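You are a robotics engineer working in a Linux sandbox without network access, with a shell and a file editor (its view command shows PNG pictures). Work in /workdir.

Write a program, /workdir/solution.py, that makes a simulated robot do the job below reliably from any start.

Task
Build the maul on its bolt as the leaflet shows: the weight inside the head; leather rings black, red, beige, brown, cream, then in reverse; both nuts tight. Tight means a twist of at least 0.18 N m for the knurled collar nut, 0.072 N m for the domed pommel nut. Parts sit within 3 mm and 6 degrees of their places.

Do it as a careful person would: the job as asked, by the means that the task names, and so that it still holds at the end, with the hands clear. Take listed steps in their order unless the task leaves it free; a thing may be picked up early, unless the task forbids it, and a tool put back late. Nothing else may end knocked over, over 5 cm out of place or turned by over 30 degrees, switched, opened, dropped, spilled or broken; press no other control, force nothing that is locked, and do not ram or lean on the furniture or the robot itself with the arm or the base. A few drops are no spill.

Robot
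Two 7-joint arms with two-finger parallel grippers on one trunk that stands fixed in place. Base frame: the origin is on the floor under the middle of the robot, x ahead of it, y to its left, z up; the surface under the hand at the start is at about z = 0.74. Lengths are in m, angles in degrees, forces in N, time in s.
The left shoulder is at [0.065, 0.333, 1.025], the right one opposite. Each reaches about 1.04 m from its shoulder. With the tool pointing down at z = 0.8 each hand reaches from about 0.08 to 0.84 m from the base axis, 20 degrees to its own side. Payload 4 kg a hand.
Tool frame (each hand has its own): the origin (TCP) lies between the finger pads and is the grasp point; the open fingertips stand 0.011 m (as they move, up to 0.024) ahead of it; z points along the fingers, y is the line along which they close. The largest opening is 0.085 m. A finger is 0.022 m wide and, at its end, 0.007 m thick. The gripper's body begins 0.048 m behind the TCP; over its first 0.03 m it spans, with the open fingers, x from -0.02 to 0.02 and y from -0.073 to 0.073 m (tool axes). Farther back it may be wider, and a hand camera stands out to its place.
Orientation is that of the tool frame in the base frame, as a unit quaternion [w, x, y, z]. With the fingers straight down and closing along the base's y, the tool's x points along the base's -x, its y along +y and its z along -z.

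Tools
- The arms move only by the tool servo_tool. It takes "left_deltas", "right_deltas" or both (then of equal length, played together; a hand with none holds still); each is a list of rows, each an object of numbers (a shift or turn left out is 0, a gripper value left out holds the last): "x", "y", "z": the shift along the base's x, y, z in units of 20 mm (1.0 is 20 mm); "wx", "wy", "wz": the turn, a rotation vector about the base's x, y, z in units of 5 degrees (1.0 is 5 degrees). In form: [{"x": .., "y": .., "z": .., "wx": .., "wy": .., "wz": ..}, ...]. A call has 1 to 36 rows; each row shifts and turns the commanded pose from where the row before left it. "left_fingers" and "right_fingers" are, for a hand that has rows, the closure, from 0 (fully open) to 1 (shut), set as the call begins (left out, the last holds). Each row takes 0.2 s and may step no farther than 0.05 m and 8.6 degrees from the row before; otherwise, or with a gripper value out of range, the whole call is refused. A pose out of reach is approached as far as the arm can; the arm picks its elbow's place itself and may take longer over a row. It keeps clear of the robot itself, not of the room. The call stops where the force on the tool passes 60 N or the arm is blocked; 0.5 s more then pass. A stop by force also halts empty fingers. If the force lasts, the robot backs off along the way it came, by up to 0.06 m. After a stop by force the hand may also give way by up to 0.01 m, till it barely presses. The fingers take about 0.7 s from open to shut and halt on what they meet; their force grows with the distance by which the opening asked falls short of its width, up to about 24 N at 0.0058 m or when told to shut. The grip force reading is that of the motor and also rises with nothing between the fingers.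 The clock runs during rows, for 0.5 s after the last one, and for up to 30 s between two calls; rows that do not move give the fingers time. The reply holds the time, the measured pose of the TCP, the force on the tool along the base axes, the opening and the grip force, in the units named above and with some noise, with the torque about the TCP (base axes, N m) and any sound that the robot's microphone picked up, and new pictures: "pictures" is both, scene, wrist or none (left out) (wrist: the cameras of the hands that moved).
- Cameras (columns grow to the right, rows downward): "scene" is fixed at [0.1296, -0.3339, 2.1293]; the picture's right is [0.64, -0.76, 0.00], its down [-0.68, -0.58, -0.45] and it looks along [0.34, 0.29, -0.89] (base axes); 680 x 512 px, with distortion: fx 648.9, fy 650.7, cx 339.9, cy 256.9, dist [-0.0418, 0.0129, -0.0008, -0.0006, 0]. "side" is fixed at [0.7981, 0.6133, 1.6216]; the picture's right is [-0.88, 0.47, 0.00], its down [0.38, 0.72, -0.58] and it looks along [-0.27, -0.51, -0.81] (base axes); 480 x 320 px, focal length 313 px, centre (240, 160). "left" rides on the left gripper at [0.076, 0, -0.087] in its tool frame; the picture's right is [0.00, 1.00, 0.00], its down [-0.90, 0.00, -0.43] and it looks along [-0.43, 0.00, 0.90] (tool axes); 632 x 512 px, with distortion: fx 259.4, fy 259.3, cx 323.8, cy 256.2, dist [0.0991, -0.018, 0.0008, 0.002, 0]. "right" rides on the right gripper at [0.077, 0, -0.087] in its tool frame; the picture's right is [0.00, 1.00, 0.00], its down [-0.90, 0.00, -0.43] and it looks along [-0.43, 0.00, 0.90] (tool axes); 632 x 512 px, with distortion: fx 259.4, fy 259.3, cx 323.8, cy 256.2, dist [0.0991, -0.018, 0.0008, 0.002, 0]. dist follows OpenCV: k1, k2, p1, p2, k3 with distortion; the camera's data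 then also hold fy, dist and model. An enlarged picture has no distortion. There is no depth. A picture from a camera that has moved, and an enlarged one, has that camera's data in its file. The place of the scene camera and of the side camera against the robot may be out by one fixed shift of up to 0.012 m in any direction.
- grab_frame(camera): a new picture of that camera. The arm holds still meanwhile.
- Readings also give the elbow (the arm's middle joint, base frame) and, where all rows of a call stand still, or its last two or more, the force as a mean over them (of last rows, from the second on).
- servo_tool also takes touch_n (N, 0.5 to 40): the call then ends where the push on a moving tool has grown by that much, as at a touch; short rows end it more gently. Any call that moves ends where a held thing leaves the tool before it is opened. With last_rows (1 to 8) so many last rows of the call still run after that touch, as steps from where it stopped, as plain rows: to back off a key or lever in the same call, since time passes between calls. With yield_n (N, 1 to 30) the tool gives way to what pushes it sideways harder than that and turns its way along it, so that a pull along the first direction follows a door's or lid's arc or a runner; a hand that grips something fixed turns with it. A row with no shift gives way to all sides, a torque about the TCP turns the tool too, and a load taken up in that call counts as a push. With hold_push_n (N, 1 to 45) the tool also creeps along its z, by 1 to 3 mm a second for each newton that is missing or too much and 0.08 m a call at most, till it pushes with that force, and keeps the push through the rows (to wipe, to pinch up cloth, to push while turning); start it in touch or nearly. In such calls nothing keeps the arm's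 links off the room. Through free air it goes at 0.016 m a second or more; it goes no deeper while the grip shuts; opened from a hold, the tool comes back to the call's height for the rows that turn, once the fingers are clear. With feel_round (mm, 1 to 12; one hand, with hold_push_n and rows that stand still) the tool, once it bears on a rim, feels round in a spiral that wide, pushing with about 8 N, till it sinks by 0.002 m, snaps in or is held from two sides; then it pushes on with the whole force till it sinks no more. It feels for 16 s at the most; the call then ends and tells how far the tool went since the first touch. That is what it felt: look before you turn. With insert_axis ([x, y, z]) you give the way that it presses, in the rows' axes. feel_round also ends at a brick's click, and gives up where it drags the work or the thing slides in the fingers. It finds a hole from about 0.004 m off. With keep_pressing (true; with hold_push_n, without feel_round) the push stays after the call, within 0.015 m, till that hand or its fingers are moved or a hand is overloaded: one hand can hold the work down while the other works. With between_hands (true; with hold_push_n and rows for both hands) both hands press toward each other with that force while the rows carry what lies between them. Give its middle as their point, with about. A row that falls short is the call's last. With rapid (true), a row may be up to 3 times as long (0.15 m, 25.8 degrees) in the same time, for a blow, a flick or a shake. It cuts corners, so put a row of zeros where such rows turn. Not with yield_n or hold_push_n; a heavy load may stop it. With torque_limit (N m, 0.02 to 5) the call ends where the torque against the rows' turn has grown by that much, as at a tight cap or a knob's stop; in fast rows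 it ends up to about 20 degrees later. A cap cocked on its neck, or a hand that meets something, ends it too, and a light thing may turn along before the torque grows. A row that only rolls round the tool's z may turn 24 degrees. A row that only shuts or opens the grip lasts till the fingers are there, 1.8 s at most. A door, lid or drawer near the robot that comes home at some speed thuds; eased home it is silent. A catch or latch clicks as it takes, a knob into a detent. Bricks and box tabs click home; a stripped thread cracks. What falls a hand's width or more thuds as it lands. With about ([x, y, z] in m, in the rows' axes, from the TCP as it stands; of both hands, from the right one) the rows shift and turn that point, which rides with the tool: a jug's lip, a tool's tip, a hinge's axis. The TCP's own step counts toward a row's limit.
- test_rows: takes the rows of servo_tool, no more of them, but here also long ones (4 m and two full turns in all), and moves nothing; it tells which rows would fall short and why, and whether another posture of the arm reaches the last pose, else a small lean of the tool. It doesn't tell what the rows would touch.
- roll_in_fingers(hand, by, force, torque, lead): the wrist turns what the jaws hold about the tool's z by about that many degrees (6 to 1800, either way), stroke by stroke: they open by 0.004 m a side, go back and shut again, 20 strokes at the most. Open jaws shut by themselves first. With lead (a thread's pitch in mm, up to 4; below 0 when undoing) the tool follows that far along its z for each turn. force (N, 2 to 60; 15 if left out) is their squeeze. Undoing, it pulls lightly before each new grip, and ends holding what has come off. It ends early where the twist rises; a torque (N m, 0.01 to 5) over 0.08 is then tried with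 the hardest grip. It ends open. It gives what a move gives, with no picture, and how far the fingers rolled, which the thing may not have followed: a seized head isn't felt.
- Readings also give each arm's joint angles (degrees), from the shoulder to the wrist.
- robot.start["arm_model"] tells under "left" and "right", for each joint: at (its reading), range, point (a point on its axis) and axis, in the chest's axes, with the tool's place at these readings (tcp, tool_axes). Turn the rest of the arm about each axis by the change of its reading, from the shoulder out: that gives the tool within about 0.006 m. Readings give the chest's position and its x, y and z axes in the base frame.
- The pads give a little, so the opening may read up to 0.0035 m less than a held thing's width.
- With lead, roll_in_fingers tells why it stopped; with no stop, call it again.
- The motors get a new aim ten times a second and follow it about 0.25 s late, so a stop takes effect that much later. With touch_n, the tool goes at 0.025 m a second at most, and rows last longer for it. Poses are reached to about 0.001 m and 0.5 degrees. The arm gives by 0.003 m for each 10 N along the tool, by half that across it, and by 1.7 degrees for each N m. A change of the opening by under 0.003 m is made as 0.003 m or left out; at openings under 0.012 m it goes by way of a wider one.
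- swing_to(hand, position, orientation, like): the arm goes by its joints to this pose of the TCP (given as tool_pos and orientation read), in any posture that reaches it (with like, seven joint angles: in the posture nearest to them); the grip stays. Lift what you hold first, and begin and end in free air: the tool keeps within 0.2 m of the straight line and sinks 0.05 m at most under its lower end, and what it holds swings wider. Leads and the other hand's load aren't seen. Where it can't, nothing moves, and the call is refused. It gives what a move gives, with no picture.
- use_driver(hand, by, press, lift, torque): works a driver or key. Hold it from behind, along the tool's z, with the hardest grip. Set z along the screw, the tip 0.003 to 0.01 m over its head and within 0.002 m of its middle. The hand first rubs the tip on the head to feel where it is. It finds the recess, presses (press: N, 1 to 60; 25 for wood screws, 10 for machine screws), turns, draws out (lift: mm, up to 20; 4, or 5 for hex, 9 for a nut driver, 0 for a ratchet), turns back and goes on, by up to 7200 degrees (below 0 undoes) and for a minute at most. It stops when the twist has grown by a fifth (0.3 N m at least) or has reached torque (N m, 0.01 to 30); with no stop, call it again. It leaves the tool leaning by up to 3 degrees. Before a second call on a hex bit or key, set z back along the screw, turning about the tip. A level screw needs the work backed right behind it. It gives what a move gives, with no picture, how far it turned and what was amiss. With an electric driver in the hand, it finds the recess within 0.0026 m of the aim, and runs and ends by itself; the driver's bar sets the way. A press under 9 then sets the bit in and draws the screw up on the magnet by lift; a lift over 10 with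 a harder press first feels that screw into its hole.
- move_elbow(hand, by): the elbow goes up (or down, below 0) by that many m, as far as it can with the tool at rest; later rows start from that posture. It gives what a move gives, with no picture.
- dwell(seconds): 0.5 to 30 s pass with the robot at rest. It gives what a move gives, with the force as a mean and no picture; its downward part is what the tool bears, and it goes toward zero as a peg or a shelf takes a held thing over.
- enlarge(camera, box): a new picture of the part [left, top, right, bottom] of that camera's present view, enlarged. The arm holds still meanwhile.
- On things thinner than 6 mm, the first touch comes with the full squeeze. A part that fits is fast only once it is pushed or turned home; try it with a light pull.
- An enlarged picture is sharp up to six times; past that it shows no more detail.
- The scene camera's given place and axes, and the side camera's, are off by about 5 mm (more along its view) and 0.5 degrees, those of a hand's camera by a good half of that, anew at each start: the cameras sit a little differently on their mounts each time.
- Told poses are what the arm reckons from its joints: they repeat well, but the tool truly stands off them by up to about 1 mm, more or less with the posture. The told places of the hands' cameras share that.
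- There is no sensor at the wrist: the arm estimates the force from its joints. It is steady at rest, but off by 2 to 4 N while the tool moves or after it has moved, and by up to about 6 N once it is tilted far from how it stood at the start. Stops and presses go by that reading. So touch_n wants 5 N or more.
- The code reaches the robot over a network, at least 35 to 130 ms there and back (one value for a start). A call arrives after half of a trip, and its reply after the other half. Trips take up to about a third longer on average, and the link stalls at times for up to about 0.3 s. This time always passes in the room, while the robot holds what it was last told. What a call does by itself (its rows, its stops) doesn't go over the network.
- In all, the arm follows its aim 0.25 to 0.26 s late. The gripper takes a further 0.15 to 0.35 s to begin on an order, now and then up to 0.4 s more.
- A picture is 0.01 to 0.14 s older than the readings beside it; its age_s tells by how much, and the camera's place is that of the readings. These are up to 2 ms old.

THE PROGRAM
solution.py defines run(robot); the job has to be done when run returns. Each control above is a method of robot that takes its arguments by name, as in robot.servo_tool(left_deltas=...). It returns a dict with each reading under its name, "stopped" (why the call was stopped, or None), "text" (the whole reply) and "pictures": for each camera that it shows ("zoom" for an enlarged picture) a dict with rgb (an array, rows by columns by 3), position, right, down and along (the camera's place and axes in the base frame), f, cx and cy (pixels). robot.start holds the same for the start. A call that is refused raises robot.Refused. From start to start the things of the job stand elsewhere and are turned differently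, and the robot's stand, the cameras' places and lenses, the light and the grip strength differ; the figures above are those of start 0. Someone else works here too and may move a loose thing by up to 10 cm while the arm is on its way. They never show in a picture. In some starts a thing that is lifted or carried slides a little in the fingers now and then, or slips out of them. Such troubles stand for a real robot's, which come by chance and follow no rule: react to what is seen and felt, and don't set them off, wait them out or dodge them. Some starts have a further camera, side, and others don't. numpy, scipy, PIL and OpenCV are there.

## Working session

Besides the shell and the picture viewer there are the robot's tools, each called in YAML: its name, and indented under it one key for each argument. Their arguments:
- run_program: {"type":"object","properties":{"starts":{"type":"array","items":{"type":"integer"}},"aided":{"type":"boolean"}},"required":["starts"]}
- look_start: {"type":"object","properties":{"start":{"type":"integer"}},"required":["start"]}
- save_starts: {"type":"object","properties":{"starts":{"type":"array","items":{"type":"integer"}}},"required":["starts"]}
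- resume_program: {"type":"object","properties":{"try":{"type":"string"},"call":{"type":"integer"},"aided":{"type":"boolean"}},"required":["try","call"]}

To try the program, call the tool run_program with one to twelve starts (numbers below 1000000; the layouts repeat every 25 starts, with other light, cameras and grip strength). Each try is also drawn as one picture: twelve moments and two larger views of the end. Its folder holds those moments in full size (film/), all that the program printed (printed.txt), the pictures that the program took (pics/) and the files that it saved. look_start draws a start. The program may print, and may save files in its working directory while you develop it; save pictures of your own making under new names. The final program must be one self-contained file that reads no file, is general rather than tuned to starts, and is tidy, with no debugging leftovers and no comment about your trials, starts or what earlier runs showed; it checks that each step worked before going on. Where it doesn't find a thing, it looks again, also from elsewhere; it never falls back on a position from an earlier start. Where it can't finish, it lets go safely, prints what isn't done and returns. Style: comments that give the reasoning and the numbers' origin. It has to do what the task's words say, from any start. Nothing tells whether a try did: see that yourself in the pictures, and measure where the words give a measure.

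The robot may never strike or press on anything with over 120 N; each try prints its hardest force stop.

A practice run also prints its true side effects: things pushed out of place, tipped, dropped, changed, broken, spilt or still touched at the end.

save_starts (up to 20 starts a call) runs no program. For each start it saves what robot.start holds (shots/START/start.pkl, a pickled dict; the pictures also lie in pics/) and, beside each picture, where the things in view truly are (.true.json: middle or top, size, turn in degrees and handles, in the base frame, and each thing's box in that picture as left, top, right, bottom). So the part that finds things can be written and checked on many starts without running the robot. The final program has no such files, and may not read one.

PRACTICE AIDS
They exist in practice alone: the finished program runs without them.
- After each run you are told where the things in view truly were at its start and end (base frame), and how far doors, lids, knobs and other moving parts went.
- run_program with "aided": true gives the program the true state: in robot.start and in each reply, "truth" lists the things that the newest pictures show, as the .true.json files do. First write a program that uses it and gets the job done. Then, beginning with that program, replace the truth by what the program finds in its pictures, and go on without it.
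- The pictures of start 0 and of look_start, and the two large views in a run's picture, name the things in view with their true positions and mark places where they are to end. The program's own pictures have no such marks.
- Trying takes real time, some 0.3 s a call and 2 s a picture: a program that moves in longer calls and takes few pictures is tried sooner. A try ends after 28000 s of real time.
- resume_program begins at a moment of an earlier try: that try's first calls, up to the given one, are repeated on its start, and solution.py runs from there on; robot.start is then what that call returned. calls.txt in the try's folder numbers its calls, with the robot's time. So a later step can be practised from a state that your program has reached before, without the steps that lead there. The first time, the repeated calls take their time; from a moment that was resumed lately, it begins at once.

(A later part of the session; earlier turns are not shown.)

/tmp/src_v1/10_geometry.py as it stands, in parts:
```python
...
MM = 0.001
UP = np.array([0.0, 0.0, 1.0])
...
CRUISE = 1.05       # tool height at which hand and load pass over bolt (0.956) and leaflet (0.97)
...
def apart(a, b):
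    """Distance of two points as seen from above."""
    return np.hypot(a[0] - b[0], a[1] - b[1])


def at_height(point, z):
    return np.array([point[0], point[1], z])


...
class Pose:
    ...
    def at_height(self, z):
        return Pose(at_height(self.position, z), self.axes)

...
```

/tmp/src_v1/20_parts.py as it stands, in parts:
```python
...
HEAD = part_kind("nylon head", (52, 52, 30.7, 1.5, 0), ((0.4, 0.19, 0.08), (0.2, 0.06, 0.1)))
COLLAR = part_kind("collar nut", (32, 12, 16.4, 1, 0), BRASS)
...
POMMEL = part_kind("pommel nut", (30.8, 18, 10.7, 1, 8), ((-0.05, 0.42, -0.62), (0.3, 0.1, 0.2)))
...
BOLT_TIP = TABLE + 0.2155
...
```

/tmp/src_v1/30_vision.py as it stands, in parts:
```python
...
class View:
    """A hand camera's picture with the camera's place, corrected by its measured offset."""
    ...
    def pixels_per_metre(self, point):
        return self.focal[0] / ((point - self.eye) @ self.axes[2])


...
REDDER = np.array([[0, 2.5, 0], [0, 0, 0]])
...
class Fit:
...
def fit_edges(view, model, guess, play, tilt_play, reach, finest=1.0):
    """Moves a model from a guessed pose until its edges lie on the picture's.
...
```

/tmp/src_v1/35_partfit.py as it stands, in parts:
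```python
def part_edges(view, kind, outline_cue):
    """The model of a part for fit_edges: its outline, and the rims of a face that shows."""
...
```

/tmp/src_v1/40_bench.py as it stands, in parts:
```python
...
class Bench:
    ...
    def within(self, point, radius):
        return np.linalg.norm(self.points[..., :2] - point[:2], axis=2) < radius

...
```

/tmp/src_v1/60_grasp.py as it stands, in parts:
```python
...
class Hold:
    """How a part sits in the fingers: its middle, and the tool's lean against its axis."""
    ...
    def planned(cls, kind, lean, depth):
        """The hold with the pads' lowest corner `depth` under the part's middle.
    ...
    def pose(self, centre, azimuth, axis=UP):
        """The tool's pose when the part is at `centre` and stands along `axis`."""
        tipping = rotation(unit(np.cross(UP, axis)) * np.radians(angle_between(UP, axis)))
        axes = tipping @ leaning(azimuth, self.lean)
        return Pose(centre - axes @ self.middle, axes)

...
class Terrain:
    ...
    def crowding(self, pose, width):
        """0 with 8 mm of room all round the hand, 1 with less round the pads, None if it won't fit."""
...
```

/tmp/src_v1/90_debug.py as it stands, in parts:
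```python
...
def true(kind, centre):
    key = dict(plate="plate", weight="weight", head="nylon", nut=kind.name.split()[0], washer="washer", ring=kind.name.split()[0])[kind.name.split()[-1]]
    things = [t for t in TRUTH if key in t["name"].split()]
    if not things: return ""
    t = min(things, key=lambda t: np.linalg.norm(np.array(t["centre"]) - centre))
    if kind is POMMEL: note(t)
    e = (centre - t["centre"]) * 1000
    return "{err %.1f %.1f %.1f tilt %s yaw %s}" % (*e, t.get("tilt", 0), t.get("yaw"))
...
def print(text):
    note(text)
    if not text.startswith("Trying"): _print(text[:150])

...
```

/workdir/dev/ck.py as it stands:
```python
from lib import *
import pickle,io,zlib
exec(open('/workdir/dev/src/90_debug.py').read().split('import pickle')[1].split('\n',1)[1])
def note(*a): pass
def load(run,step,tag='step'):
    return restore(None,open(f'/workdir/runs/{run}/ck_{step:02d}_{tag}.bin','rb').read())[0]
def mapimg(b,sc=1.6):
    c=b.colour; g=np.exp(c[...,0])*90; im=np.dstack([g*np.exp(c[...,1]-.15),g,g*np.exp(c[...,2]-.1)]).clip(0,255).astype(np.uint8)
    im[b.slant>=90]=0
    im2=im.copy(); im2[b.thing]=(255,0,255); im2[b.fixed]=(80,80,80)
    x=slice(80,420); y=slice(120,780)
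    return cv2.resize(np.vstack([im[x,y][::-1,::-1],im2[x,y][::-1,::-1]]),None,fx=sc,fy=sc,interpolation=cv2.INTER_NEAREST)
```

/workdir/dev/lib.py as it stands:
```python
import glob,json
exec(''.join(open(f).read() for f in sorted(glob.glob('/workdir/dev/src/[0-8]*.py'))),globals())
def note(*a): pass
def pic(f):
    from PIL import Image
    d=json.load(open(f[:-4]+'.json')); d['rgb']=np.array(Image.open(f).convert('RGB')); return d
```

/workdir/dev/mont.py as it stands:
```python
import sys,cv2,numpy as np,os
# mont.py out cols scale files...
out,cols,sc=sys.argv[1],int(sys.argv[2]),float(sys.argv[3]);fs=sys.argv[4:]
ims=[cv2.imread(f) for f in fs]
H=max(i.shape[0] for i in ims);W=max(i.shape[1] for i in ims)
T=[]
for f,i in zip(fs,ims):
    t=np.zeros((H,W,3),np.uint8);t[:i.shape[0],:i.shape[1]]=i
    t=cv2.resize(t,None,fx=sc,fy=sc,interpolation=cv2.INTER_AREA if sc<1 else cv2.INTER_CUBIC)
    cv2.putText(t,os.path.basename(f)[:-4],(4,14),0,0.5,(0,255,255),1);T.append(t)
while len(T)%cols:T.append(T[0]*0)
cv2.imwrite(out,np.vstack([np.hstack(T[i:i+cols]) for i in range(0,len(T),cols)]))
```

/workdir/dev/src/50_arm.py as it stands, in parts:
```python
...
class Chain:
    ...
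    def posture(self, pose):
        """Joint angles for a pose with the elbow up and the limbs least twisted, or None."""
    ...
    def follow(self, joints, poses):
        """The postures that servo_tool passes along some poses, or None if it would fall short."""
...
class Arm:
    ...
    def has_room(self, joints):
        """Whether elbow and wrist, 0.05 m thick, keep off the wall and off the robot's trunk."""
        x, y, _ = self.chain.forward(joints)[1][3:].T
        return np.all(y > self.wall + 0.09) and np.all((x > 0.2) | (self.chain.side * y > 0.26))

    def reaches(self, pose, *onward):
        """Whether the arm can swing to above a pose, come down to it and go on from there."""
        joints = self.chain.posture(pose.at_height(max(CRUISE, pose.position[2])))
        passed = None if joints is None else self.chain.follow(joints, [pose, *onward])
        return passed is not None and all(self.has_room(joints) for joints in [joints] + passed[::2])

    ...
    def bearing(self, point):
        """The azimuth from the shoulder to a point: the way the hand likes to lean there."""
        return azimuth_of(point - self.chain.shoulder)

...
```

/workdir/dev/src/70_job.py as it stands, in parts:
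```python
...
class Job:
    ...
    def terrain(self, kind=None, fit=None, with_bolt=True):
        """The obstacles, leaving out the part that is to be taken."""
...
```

```bash
cd /workdir/runs; grep -E "^stroke|STOP the t|^roll|^on bolt" 028_start{4,12,22,23}/log.txt | awk -F: '{f=$1; $1=""; l=$0; if (l ~ /on bolt/) {n=split(l,a," "); o[f]=o[f] " " a[5] a[6]} else if (l ~ /False|roll/) print f, l} END{for(k in o) print k, o[k]}' | cut -c1-260
```

```text
028_start4/log.txt  stroke 2 z 845.3 15.8 False 42 M -0.06
028_start4/log.txt  stroke 4 z 845.0 22.4 False 42 M 0.01
028_start4/log.txt  stroke 8 z 843.6 56.2 False 42 M 0.17
028_start4/log.txt  stroke 10 z 843.2 43.1 False 42 M -0.08
028_start4/log.txt  stroke 12 z 842.8 47.4 False 42 M 0.05
028_start4/log.txt  stroke 15 z 842.0 31.3 False 42 M -0.02
028_start4/log.txt  stroke 17 z 841.4 76.3 False 42 M 0.17
028_start4/log.txt  stroke 19 z 841.2 27.4 False 42 M 0.06
028_start4/log.txt  stroke 24 z 839.5 10.0 False 42 M -0.15
028_start4/log.txt  stroke 27 z 838.6 45.7 False 42 M -0.09
028_start4/log.txt  stroke 29 z 838.3 23.6 False 42 M 0.03
028_start4/log.txt  stroke 31 z 838.0 41.5 False 42 M 0.11
028_start4/log.txt  stroke 1 z 835.5 58.6 False 42 M 0
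028_start4/log.txt  stroke 3 z 835.1 43.9 False 42 M 0.2
028_start4/log.txt  stroke 5 z 834.7 55.3 False 42 M 0.1
028_start4/log.txt  stroke 7 z 834.3 36.8 False 42 M 0.03
028_start4/log.txt  stroke 9 z 834.0 61.0 False 42 M 0.08
028_start4/log.txt  stroke 10 z 834.0 3.57 False 10 M 0.23
028_start12/log.txt  stroke 1 z 845.1 89.8 False 42 M 0.15
028_start12/log.txt  stroke 2 z 845.0 21.4 False 10 M 0.14
028_start12/log.txt  stroke 1 z 844.8 67.6 False 42 M -0.24
028_start12/log.txt  stroke 2 z 844.8 11.3 False 10 M -0.08
028_start12/log.txt  stroke 1 z 844.3 51.2 False 42 M -0.08
028_start12/log.txt  stroke 4 z 843.4 64.2 False 42 M -0.14
028_start12/log.txt  stroke 6 z 843.0 34.4 False 42 M -0.08
028_start12/log.txt  stroke 9 z 842.0 67.3 False 42 M -0.1
028_start12/log.txt  stroke 11 z 841.5 71.9 False 42 M -0.16
028_start12/log.txt  stroke 13 z 841.0 57.7 False 42 M -0.01
028_start12/log.txt  stroke 16 z 840.2 43.5 False 42 M -0.2
028_start12/log.txt  stroke 19 z 839.0 88.8 False 42 M -0.05
028_start12/log.txt  stroke 21 z 838.8 25.7 False 42 M 0.11
028_start12/log.txt  stroke 23 z 838.3 62.2 False 42 M -0.05
028_start12/log.txt  stroke 25 z 837.8 64.6 False 42 M -0.19
028_start12/log.txt  stroke 27 z 837.2 86.2 False 42 M -0.06
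028_start12/log.txt  stroke 29 z 836.7 57.4 False 42 M 0.02
028_start12/log.txt  stroke 31 z 836.2 70.5 False 42 M -0.08
028_start12/log.txt  stroke 33 z 835.8 46.2 False 42 M 0.06
028_start12/log.txt  stroke 1 z 834.7 51.7 False 42 M -0.03
028_start12/log.txt  stroke 3 z 834.5 23.5 False 42 M -0.02
028_start12/log.txt  stroke 7 z 834.0 46.4 False 42 M 0
028_start12/log.txt  stroke 8 z 834.0 2.37 False 10 M -0.25
028_start12/log.txt  roll 800.0 5 None [0.624 -0.019 0.975]
028_start12/log.txt  roll 720.0 5 None [0.625 -0.019 0.972]
028_start12/log.txt  roll 322.0 4 the twist at the wrist rose to the torque asked for [0.625 -0.019 0.971]
028_start22/log.txt  stroke 0 z 846.5 2.75 False 42 M -0.36
028_start22/log.txt  stroke 3 z 845.9 6.06 False 42 M 0.02
028_start22/log.txt  stroke 5 z 845.6 26.2 False 42 M 0.01
028_start22/log.txt  stroke 11 z 843.3 26.9 False 42 M 0.14
028_start22/log.txt  stroke 20 z 839.6 16.8 False 42 M 0.07
028_start22/log.txt  stroke 21 z 839.5 17.5 False 10 M -0.1
028_start22/log.txt  stroke 4 z 837.9 40.7 False 42 M 0.06
028_start22/log.txt  stroke 12 z 834.8 1.01 False 42 M -0.14
028_start22/log.txt  stroke 13 z 834.7 4.77 False 10 M -0.11
028_start22/log.txt  roll 800.0 5 None [0.625 -0.019 0.976]
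028_start22/log.txt  roll 720.0 5 None [0.623 -0.019 0.974]
028_start22/log.txt  roll 323.0 4 the twist at the wrist rose to the torque asked for [0.625 -0.020 0.972]
028_start23/log.txt  stroke 3 z 844.9 22.3 False 42 M 0.01
028_start23/log.txt  stroke 10 z 841.9 54.8 False 42 M 0.01
028_start23/log.txt  stroke 15 z 839.8 85.1 False 42 M 0.06
028_start23/log.txt  stroke 16 z 839.8 11.8 False 10 M 0.17
028_start23/log.txt  stroke 1 z 839.8 40.2 False 42 M 0.28
028_start23/log.txt  stroke 4 z 839.0 22.1 False 42 M 0.25
028_start23/log.txt  stroke 10 z 836.6 58.2 False 42 M 0.06
028_start23/log.txt  stroke 15 z 834.6 60.5 False 42 M 0.18
028_start23/log.txt  stroke 16 z 834.6 2.39 False 10 M 0.05
028_start4/log.txt  -1.4]0.529 -1.3]0.571 -0.4]0.653 -1.2]0.572 1.9]0.586 1.9]0.586 -0.2]0.605 -0.9]0.558 0.6]0.621 0.7]0.553 -0.4]0.596 -0.3]0.527 1.000]0.455 0.801]0.59 0.4]0.55 -0.7]0.601 0.795]0.628 0.3]0.66
028_start23/log.txt  -0.8]0.527 0.0]0.601 0.710]0.65 0.7]0.6 6.3]0.624 5.8]0.622 0.0]0.58 -0.4]0.599 0.1]0.613 -0.2]0.59 0.7]0.616 1.042]0.526 0.3]0.462 1.2]0.605 -0.1]0.572 -0.4]0.621 0.1]0.595 -0.4]0.616
028_start22/log.txt  0.3]0.569 -0.4]0.606 0.776]0.665 0.6]0.598 5.5]0.622 5.5]0.626 0.807]0.596 0.6]0.6 0.3]0.637 1.168]0.563 0.5]0.623 0.845]0.553 0.4]0.458 0.5]0.623 0.6]0.564 0.4]0.603 0.713]0.621 0.4]0.615 1.4]0.691
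028_start12/log.txt  -0.3]0.548 -0.4]0.579 -0.1]0.663 -0.8]0.555 11.2]0.629 11.1]0.621 10.7]0.628 10.4]0.621 0.827]0.515 0.813]0.528 -0.1]0.569 0.1]0.58 0.1]0.617 0.6]0.549 0.2]0.617 -0.2]0.565 0.7]0.479 0.6]0.583 0.1]0.562 -0.4]0.602 0.1]0.593 0.1]0.61 0.919]
```

```bash
cd /workdir/dev; OMP_NUM_THREADS=1 python3 - <<'E'
from ck import *
np.set_printoptions(precision=3,suppress=True,linewidth=200)
j=load('028_start23',16); arm=j.right; tip=j.tips[arm]; hold=Hold.planned(POMMEL,0,7.5*MM); T=j.terrain(POMMEL,with_bolt=False)
print(arm.chain.low,arm.chain.high)
for t in (90,45,0,-90):
    ps=[hold.pose(at_height(tip,.959),arm.bearing(tip)+t-l) for l in range(0,241,30)]
    q=arm.chain.posture(ps[0].at_height(CRUISE))
    print(t,[T.crowding(p,.031) for p in ps],q,[arm.reaches(*ps[:k]) for k in range(1,10)])
j=load('028_start4',16); arm=j.right; fit=Fit(np.array([.839,-.3912,.757]),UP)
j.bench.thing&=~j.bench.within(fit.centre,.025)
T=j.terrain()
for lean in (0,20,35,50):
    hold=Hold.planned(POMMEL,lean,7.5*MM); p=hold.pose(fit.centre,arm.bearing(fit.centre)); print(lean,T.crowding(p,.031),arm.reaches(p),arm.chain.posture(p.at_height(CRUISE)),arm.chain.posture(p))
cv2.imwrite('../view/m.png',mapimg(j.bench,1.2)[...,::-1])
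E
grep -n "STOP\|posture\|refused" ../runs/028_start14/log.txt | head; awk '$2>167 && $2<270' ../runs/028_start14/calls.txt | awk '{printf "%s:%s ", $1, substr($4,1,5)}'; ls ../runs/028_start14/pics | grep png | awk -F_ '$1>140 && $1<230' | tr '\n' ' '
```

```text
[-175. -126. -175.    2. -175. -117. -175.] [175. 126. 175. 145. 175. 117. 175.]
90 [0.0, 0.0, 0.0, 0.0, 0.0, 0.0, 0.0, 0.0, 0.0] None [False, False, False, False, False, False, False, False, False]
45 [0.0, 0.0, 0.0, 0.0, 0.0, 0.0, 0.0, 0.0, 0.0] None [False, False, False, False, False, False, False, False, False]
0 [0.0, 0.0, 0.0, 0.0, 0.0, 0.0, 0.0, 0.0, 0.0] None [False, False, False, False, False, False, False, False, False]
-90 [0.0, 0.0, 0.0, 0.0, 0.0, 0.0, 0.0, 0.0, 0.0] None [False, False, False, False, False, False, False, False, False]
0 0.0 False None None
20 0.0 False None [-4.654 66.538 -0.03  47.158 -0.236 46.296  0.698]
35 0.0 True [-4.738 42.736 -0.058 52.843 -0.426 49.415  0.802] [-4.865 59.713 -0.301 71.882 -0.649 13.4    1.295]
50 0.0 True [-5.001 35.114 -0.36  77.394 -1.147 17.49   1.652] [ -5.084  59.753  -0.491  87.738   1.006 -17.497  -0.151]
48:left STOP stopped in row 4 (left hand): the force on the tool changed by as much as was asked; the commanded pose now li [0.671 -0.168 0.839] [-2.8 0.4 0.1]
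49:left STOP stopped in row 9 (left hand): the force on the tool changed by as much as was asked; the commanded pose now li [0.672 -0.168 0.839] [-5.7 0.9 0.3]
218:left STOP stopped in row 5 (left hand): the held thing left the tool; the commanded pose is now the measured one [0.539 -0.104 0.816] [-2.1 -1.2 -0.2]
234:swing refused [-9.8 24.5 -4.5 95.9 -52.8 69.3 112.8] [-8.7 4.3 -6.2 124.1 -8.0 1.7 8.9]
248:swing refused [-13.7 4.5 -11.3 124.1 -4.4 1.5 5.5] [-22.4 22.8 -2.7 98.7 -53.3 70.1 114.9]
249:right STOP stopped in row 9 (right hand): the held thing left the tool; the commanded pose is now the measured one [0.544 -0.256 0.797] [0.3 2.7 0.1]
119:servo 120:enlar 121:servo 122:swing 123:servo 124:grab_ 125:enlar 126:servo 127:swing 128:servo 129:enlar 130:servo 131:enlar 132:servo 133:servo 134:swing 135:servo 136:grab_ 137:enlar 138:servo 139:swing 140:servo 141:enlar 142:servo 143:enlar 144:servo 145:servo 146:swing 147:servo 148:grab_ 149:enlar 150:servo 151:swing 152:servo 153:enlar 154:servo 155:enlar 156:servo 157:servo 158:servo 159:servo 160:enlar 161:servo 162:swing 163:servo 164:enlar 165:servo 166:servo 167:servo 168:servo 169:servo 170:servo 171:servo 172:servo 173:servo 174:enlar 175:servo 176:swing 177:servo 178:enlar 179:servo 180:servo 181:swing 182:servo 183:servo 184:servo 185:servo 186:enlar 187:servo 188:servo 189:swing 190:servo 191:servo 192:servo 144_zoom.png 148_left.png 149_zoom.png 154_zoom.png 156_zoom.png 162_left.png 163_zoom.png 167_zoom.png 170_zoom.png 175_left.png 176_zoom.png 181_zoom.png 183_zoom.png 188_zoom.png 193_zoom.png 204_zoom.png 209_zoom.png 217_zoom.png 226_zoom.png 
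```

```bash
cd /workdir; python3 dev/mont.py view/m.png 3 0.7 runs/028_start14/pics/{154,156,188,204,209}_zoom.png runs/028_start14/pics/148_left.png; sed -n '40,60p' runs/028_start14/log.txt | cut -c1-200
```

```text
  lowered 869.0 short 0 F [-2.7 -0.7 -2.5] {err -18.3 16.1 -122.0 tilt 0 yaw 79.0}
   miss [0.9 0.6 1.6] 5 0.008
  lowered 861.0 short 0 F [-1.7 -1.0 -0.2] {err -17.8 16.9 -127.7 tilt 0 yaw 79.0}
   miss [0.4 0.7 2.9] 14 0.025
  lowered 796.7 short 0 F [-1.2 0.4 2.2] {err -18.2 17.0 -193.0 tilt 0 yaw 79.0}
on bolt [0.5 -0.8 2.5] 0.577 {err -0.3 -0.5 2.5 tilt 0 yaw 78.0}
on bolt [0.5 -0.7 2.9] 0.588 {err -0.3 -0.4 2.9 tilt 0 yaw 78.0}
   miss [0.5 -0.2 2.1] 8 0.15
left STOP stopped in row 4 (left hand): the force on the tool changed by as much as was asked; the commanded pose now li [0.671 -0.168 0.839] [-2.8 0.4 0.1]
left STOP stopped in row 9 (left hand): the force on the tool changed by as much as was asked; the commanded pose now li [0.672 -0.168 0.839] [-5.7 0.9 0.3]
on bolt [1.1 -0.2 1.9] 0.569 {err 0.4 -0.8 1.9 tilt 0 yaw 78.0}
===== 2 nylon head 167.8 47.8
checkpoint 2 step t 167.8
identify nylon head [765.8 173.7 774.3] 0 0.524 {err 0.8 -1.3 0.3 tilt 0 yaw -90.0} colour [46.7 22.3 11.3]
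closer [765.0 174.5 775.1] 0 0.505 {err -0.0 -0.5 1.1 tilt 0 yaw -90.0}
closer [764.4 174.4 774.3] 0 0.289 {err -0.6 -0.6 0.3 tilt 0 yaw -90.0}
Trying again: the nylon head is no longer where it was.
identify nylon head [765.9 173.8 774.3] 0 0.53 {err 0.9 -1.2 0.3 tilt 0 yaw -90.0} colour [46.3 22.2 11.1]
closer [764.6 174.5 775.1] 0 0.509 {err -0.4 -0.5 1.1 tilt 0 yaw -90.0}
closer [764.6 174.6 774.3] 0 0.275 {err -0.4 -0.4 0.3 tilt 0 yaw -90.0}
Trying again: the nylon head is no longer where it was.
```

View /workdir/view/m.png

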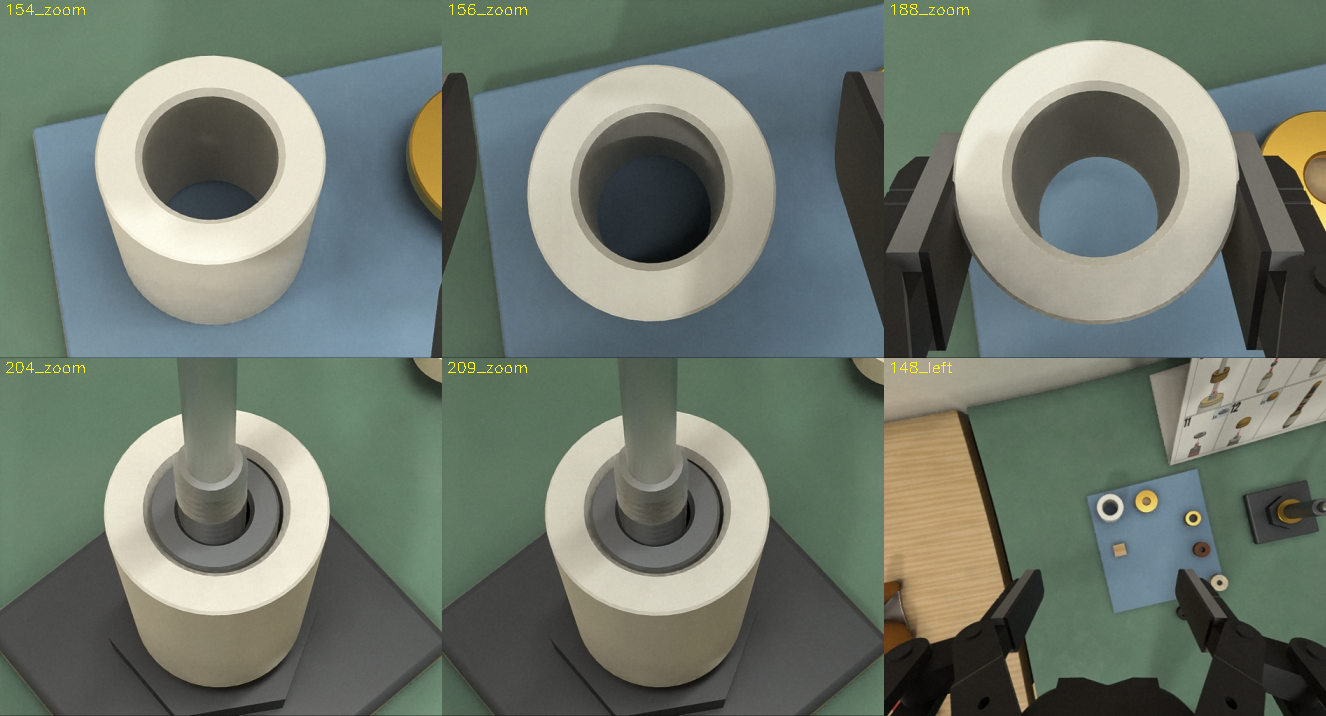

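```bash
cd /workdir/dev; OMP_NUM_THREADS=1 python3 - <<'E'
from ck import *
import collections
np.set_printoptions(precision=1,suppress=True,linewidth=200)
B=collections.defaultdict(list)
for s in range(25):
    P=set()
    for f in glob.glob(f'../shots/{s}/pics/*.true.json'):
        d=json.load(open(f))
        for t in (d if isinstance(d,list) else d.get('things',[])):
            if 'plate' in t['name']: P.add(tuple(t['centre']))
    p=min(P); B[(round((p[0]-.025)/.05)*.05+.025,round((p[1]-.345-.03)/.05)*.05+.03)].append(s)
j=load('028_start16',4); j.right.wall=-1
for (x,y),ss in sorted(B.items()):
    out=[]
    for arm in j.arms:
        tip=np.array([x,y,BOLT_TIP])
        for kind,z,lean in ((COLLAR,.84,38),(COLLAR,.84,48),(POMMEL,.96,35)):
            hold=Hold.planned(kind,lean,4*MM); b=arm.bearing(tip); c=at_height(tip,z)
            out.append(''.join('#' if arm.reaches(*[hold.pose(c,b+t) for t in np.linspace(0,turn,abs(turn)//17+1)]) else '.' for turn in range(-68,69,17)))
        out.append('%.2f |'%apart(tip,arm.chain.shoulder))
    print('%.3f %5.2f'%(x,y),*out,ss)
arm=j.left; tip=j.tips[arm]; hold=Hold.planned(COLLAR,38,4*MM); q=arm.chain.posture(hold.pose(at_height(tip,1.03),arm.bearing(tip)))
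for sgn in (1,-1):
    for t in (0,17,34,51):
        r=arm.chain.follow(q,[hold.pose(at_height(tip,.84),arm.bearing(tip)+sgn*u) for u in range(0,t+1,17)]); print(sgn*t, None if r is None else (r[-1],arm.has_room(r[-1])))
v=View(pic('../runs/028_start14/pics/156_zoom.png'),load('028_start14',2).left.offset); m=part_edges(v,HEAD,REDDER)
for dz in (-1.5,0,1.5,3):
  for play in (.0005,.0015):
    f=fit_edges(v,m,Fit(np.array([.7645,.1744,.774+dz*MM]),UP),[.003,.003,play],.3,.7*MM); print(dz,play,f.centre*1000,round(f.score,2),round(f.tilt,2),v.pixels_per_metre(f.centre)/1000)
E
```

```text
0.625 -0.17 ######... ######... .#######. 0.76 | ..####### ...###... ....##### 0.58 | [16]
0.625 -0.12 ######... ######... #######.. 0.72 | ..####### ...###### ....##### 0.60 | [3, 11, 20, 21, 24]
0.625 -0.07 ######... ######... ######... 0.69 | ...###### ...###### ....##### 0.62 | [2, 10, 13, 19]
0.625 -0.02 ######... ......... ######... 0.67 | ...###### ...###### ...###### 0.64 | [6, 7, 8, 12, 17, 22]
0.625  0.03 ######... ######... ######... 0.64 | ...###### ......... ...###### 0.66 | [0, 1, 9]
0.625  0.08 ######... ######... #####.... 0.62 | ...###### ...###### ...###### 0.69 | [18]
0.675 -0.17 .#######. .#####... .#######. 0.79 | ######### ..####### ######### 0.63 | [14]
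0.675 -0.12 ######### ######... .#######. 0.76 | ######### ..####### ######### 0.64 | [5, 15]
0.675  0.03 ######### ######... ######### 0.68 | ######### ...###### ######### 0.71 | [23]
0.725 -0.07 .######## #######.. .#######. 0.78 | ######### ######### ######### 0.71 | [4]
0 (array([40.9, 48.2, -0.4, 81.2, -0.6, 12.5,  1.2]), np.True_)
17 (array([ 59. ,  50.6,  22.3,  79.1,  -6.4,  17.1, -19.5]), np.True_)
34 (array([ 70.2,  57.3,  38.9,  71.1, -10.2,  30. , -39.6]), np.False_)
51 (array([ 73.1,  65.3,  48.5,  57. , -12.1,  48.6, -58.1]), np.False_)
0 (array([40.9, 48.2, -0.4, 81.2, -0.6, 12.5,  1.2]), np.True_)
-17 (array([ 23.4,  52.1, -22.6,  77.7,   5.4,  17.5,  21.9]), np.True_)
-34 (array([ 13.3,  59.5, -38.3,  68.6,   9.3,  30.6,  41.9]), np.True_)
-51 (array([ 11.2,  67.6, -47.3,  53.8,  11.2,  49.4,  60.3]), np.True_)
-1.5 0.0005 [764.4 174.6 772.7] 0.21 0.04 5.8109808914250065
-1.5 0.0015 [764.5 174.3 776.5] 0.68 0.13 5.924904609622488
0 0.0005 [764.4 174.4 774.3] 0.29 0.03 5.859646159591206
0 0.0015 [764.5 174.3 776.7] 0.69 0.12 5.9290129569597445
1.5 0.0005 [764.5 174.3 776.3] 0.64 0.14 5.916484139213737
1.5 0.0015 [764.4 174.3 776.8] 0.69 0.11 5.932949888980751
3 0.0005 [764.4 174.3 776.9] 0.7 0.11 5.937664722135045
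3 0.0015 [764.4 174.3 776.9] 0.69 0.11 5.936435622054012
```

```bash
cd /workdir/dev; OMP_NUM_THREADS=1 python3 - <<'E'
from ck import *
np.set_printoptions(precision=1,suppress=True,linewidth=200)
j=load('028_start16',4); arm=j.left; tip=np.array([.625,-.02,BOLT_TIP])
for lean in (44,46,48,50,52):
    hold=Hold.planned(COLLAR,lean,4*MM); p=hold.pose(at_height(tip,.84),arm.bearing(tip)); q=arm.chain.posture(p.at_height(CRUISE)); r=None if q is None else arm.chain.follow(q,[p])
    print(lean,q,None if r is None else (r[-1],[arm.has_room(x) for x in r]))
E
cd ../runs; for s in 1 4 12 14 16 22 23; do echo "start $s"; grep calib 028_start$s/log.txt | tr '\n' ';'; echo; python3 - <<E
import re,numpy as np
hand=None; D={'left':[],'right':[]}
for l in open('028_start$s/log.txt'):
    if l.startswith('grasp'): hand=l.split()[1]
    m=re.match(r'in hand \[(.*?)\].*err (\S+) (\S+) (\S+)',l)
    if m and abs(float(m[2]))<8: D[hand].append([float(x) for x in m[1].split()]+[float(m[i]) for i in (2,3,4)])
for h in D:
    if D[h]: print('  ',h,len(D[h]),np.median(D[h],0).round(1),np.std(D[h],0).round(1))
E
done
```

```text
44 [31.1 22.3 -0.3 94.5 -1.4 19.2  2. ] (array([ 30.3,  40. ,  -1.6, 107.3,  -1.3, -11.3,   2.5]), [np.True_, np.True_, np.True_, np.True_, np.True_, np.True_, np.True_, np.True_, np.True_, np.True_])
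46 [31.  21.7 -0.5 96.9 -1.6 15.4  2.2] (array([ 30. ,  40.3,  -2. , 109.2,  -1.4, -15.5,   2.7]), [np.True_, np.True_, np.True_, np.True_, np.True_, np.True_, np.True_, np.True_, np.True_, np.True_])
48 [30.8 21.3 -0.7 99.3 -1.9 11.5  2.5] (array([ 29.7,  40.8,  -2.3, 111. ,  -1.4, -19.7,   2.9]), [np.True_, np.True_, np.True_, np.True_, np.True_, np.True_, np.True_, np.True_, np.True_, np.True_])
50 [ 30.4  21.   -1.2 101.5  -1.9   7.5   2.6] (array([ 29.6,  41.4,  -2.5, 112.7,  -1.2, -24. ,   2.8]), [np.True_, np.True_, np.True_, np.True_, np.True_, np.True_, np.True_, np.True_, np.True_, np.True_])
52 [ 30.   20.7  -1.7 103.7  -1.4   3.5   2.3] (array([ 29.7,  42.1,  -2.3, 114.3,  -0.7, -28.3,   2.3]), [np.True_, np.True_, np.True_, np.True_, np.True_, np.True_, np.True_, np.True_, np.True_, np.True_])
start 1
calib left [-0.1 -1.8 -1.8] 0.595;calib left [-0.1 -1.7 -1.8] 0.586;calib right [3.0 -2.9 -3.8] 0.508;calib right [3.0 -2.9 -3.8] 0.499;
   left 4 [-0.6  0.  -0.4  1.1  1.8  0.8] [0.2 0.  0.2 0.3 0.2 0.4]
start 4
calib left [-1.3 2.6 4.6] 0.505;calib left [-1.3 2.8 4.3] 0.559;calib right [2.8 -2.6 -0.7] 0.567;calib right [2.8 -2.5 -0.7] 0.579;
   left 9 [ 1.   0.   0.  -0.7  0.6 -1. ] [0.4 0.  0.3 0.3 0.3 0.3]
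   right 8 [ 0.4  0.   0.  -0.8  1.   0.1] [0.5 0.  0.2 0.5 0.5 0.3]
start 12
calib left [-0.1 -1.5 -0.6] 0.578;calib left [-0.0 -1.5 -0.6] 0.556;calib right [-0.0 -0.2 -1.7] 0.616;calib right [-0.0 -0.2 -1.7] 0.523;
   left 11 [ 0.2  0.  -0.3  0.   2.   0.3] [0.7 0.  0.4 0.9 0.6 0.3]
   right 8 [-0.8  0.  -0.2  0.6  2.3 -0. ] [0.3 0.  0.3 0.6 0.4 0.4]
start 14
calib left [0.9 -0.8 1.5] 0.405;calib left [-4.0 -3.3 -12.5] 0.378;calib left [1.6 -0.2 3.6] 0.517;calib left [0.9 -0.7 1.6] 0.413;calib right [-0.3 1.8 -3.3] 0.559;calib right [-0.2 1.8 -3.3] 0.566;
   left 11 [-0.9  0.8  1.7 -0.4 -0.3  2.6] [0.6 0.  0.5 0.2 0.4 0.2]
   right 3 [ 0.6 -0.1  0.  -0.7 -0.6 -0.1] [0.4 0.  0.7 0.8 0.1 0.2]
start 16
calib left [-4.0 -2.4 -3.4] 0.471;calib left [-2.1 -1.8 1.2] 0.343;calib left [-4.0 -2.4 -3.2] 0.582;calib right [0.5 -0.1 3.7] 0.562;calib right [0.5 0.1 3.6] 0.577;
   left 6 [ 0.5  0.  -0.4  0.3  1.4  0.8] [0.4 0.  0.3 0.2 0.4 0.3]
start 22
calib left [1.5 -0.2 4.4] 0.574;calib left [1.5 -0.2 4.4] 0.567;calib right [0.3 -1.5 4.7] 0.564;calib right [0.4 -1.4 4.6] 0.5;
   left 9 [-0.6  0.  -0.1  1.2  1.1  0. ] [0.8 0.  0.2 0.7 0.3 0.4]
   right 8 [-0.8  0.  -0.  -0.2  1.1  0.8] [0.4 0.  0.3 0.3 0.3 0.4]
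start 23
calib left [-0.1 -2.7 -2.4] 0.56;calib left [-0.1 -2.6 -2.4] 0.554;calib right [4.0 2.2 -4.1] 0.547;calib right [4.0 2.2 -4.0] 0.561;
   left 10 [-1.  -0.1 -0.2  0.8 -1.   0.4] [0.4 0.  0.4 0.5 0.3 0.4]
   right 7 [ 0.4  0.  -0.3  0.3 -0.6  0.4] [0.4 0.  0.5 0.3 0.6 0.3]
```

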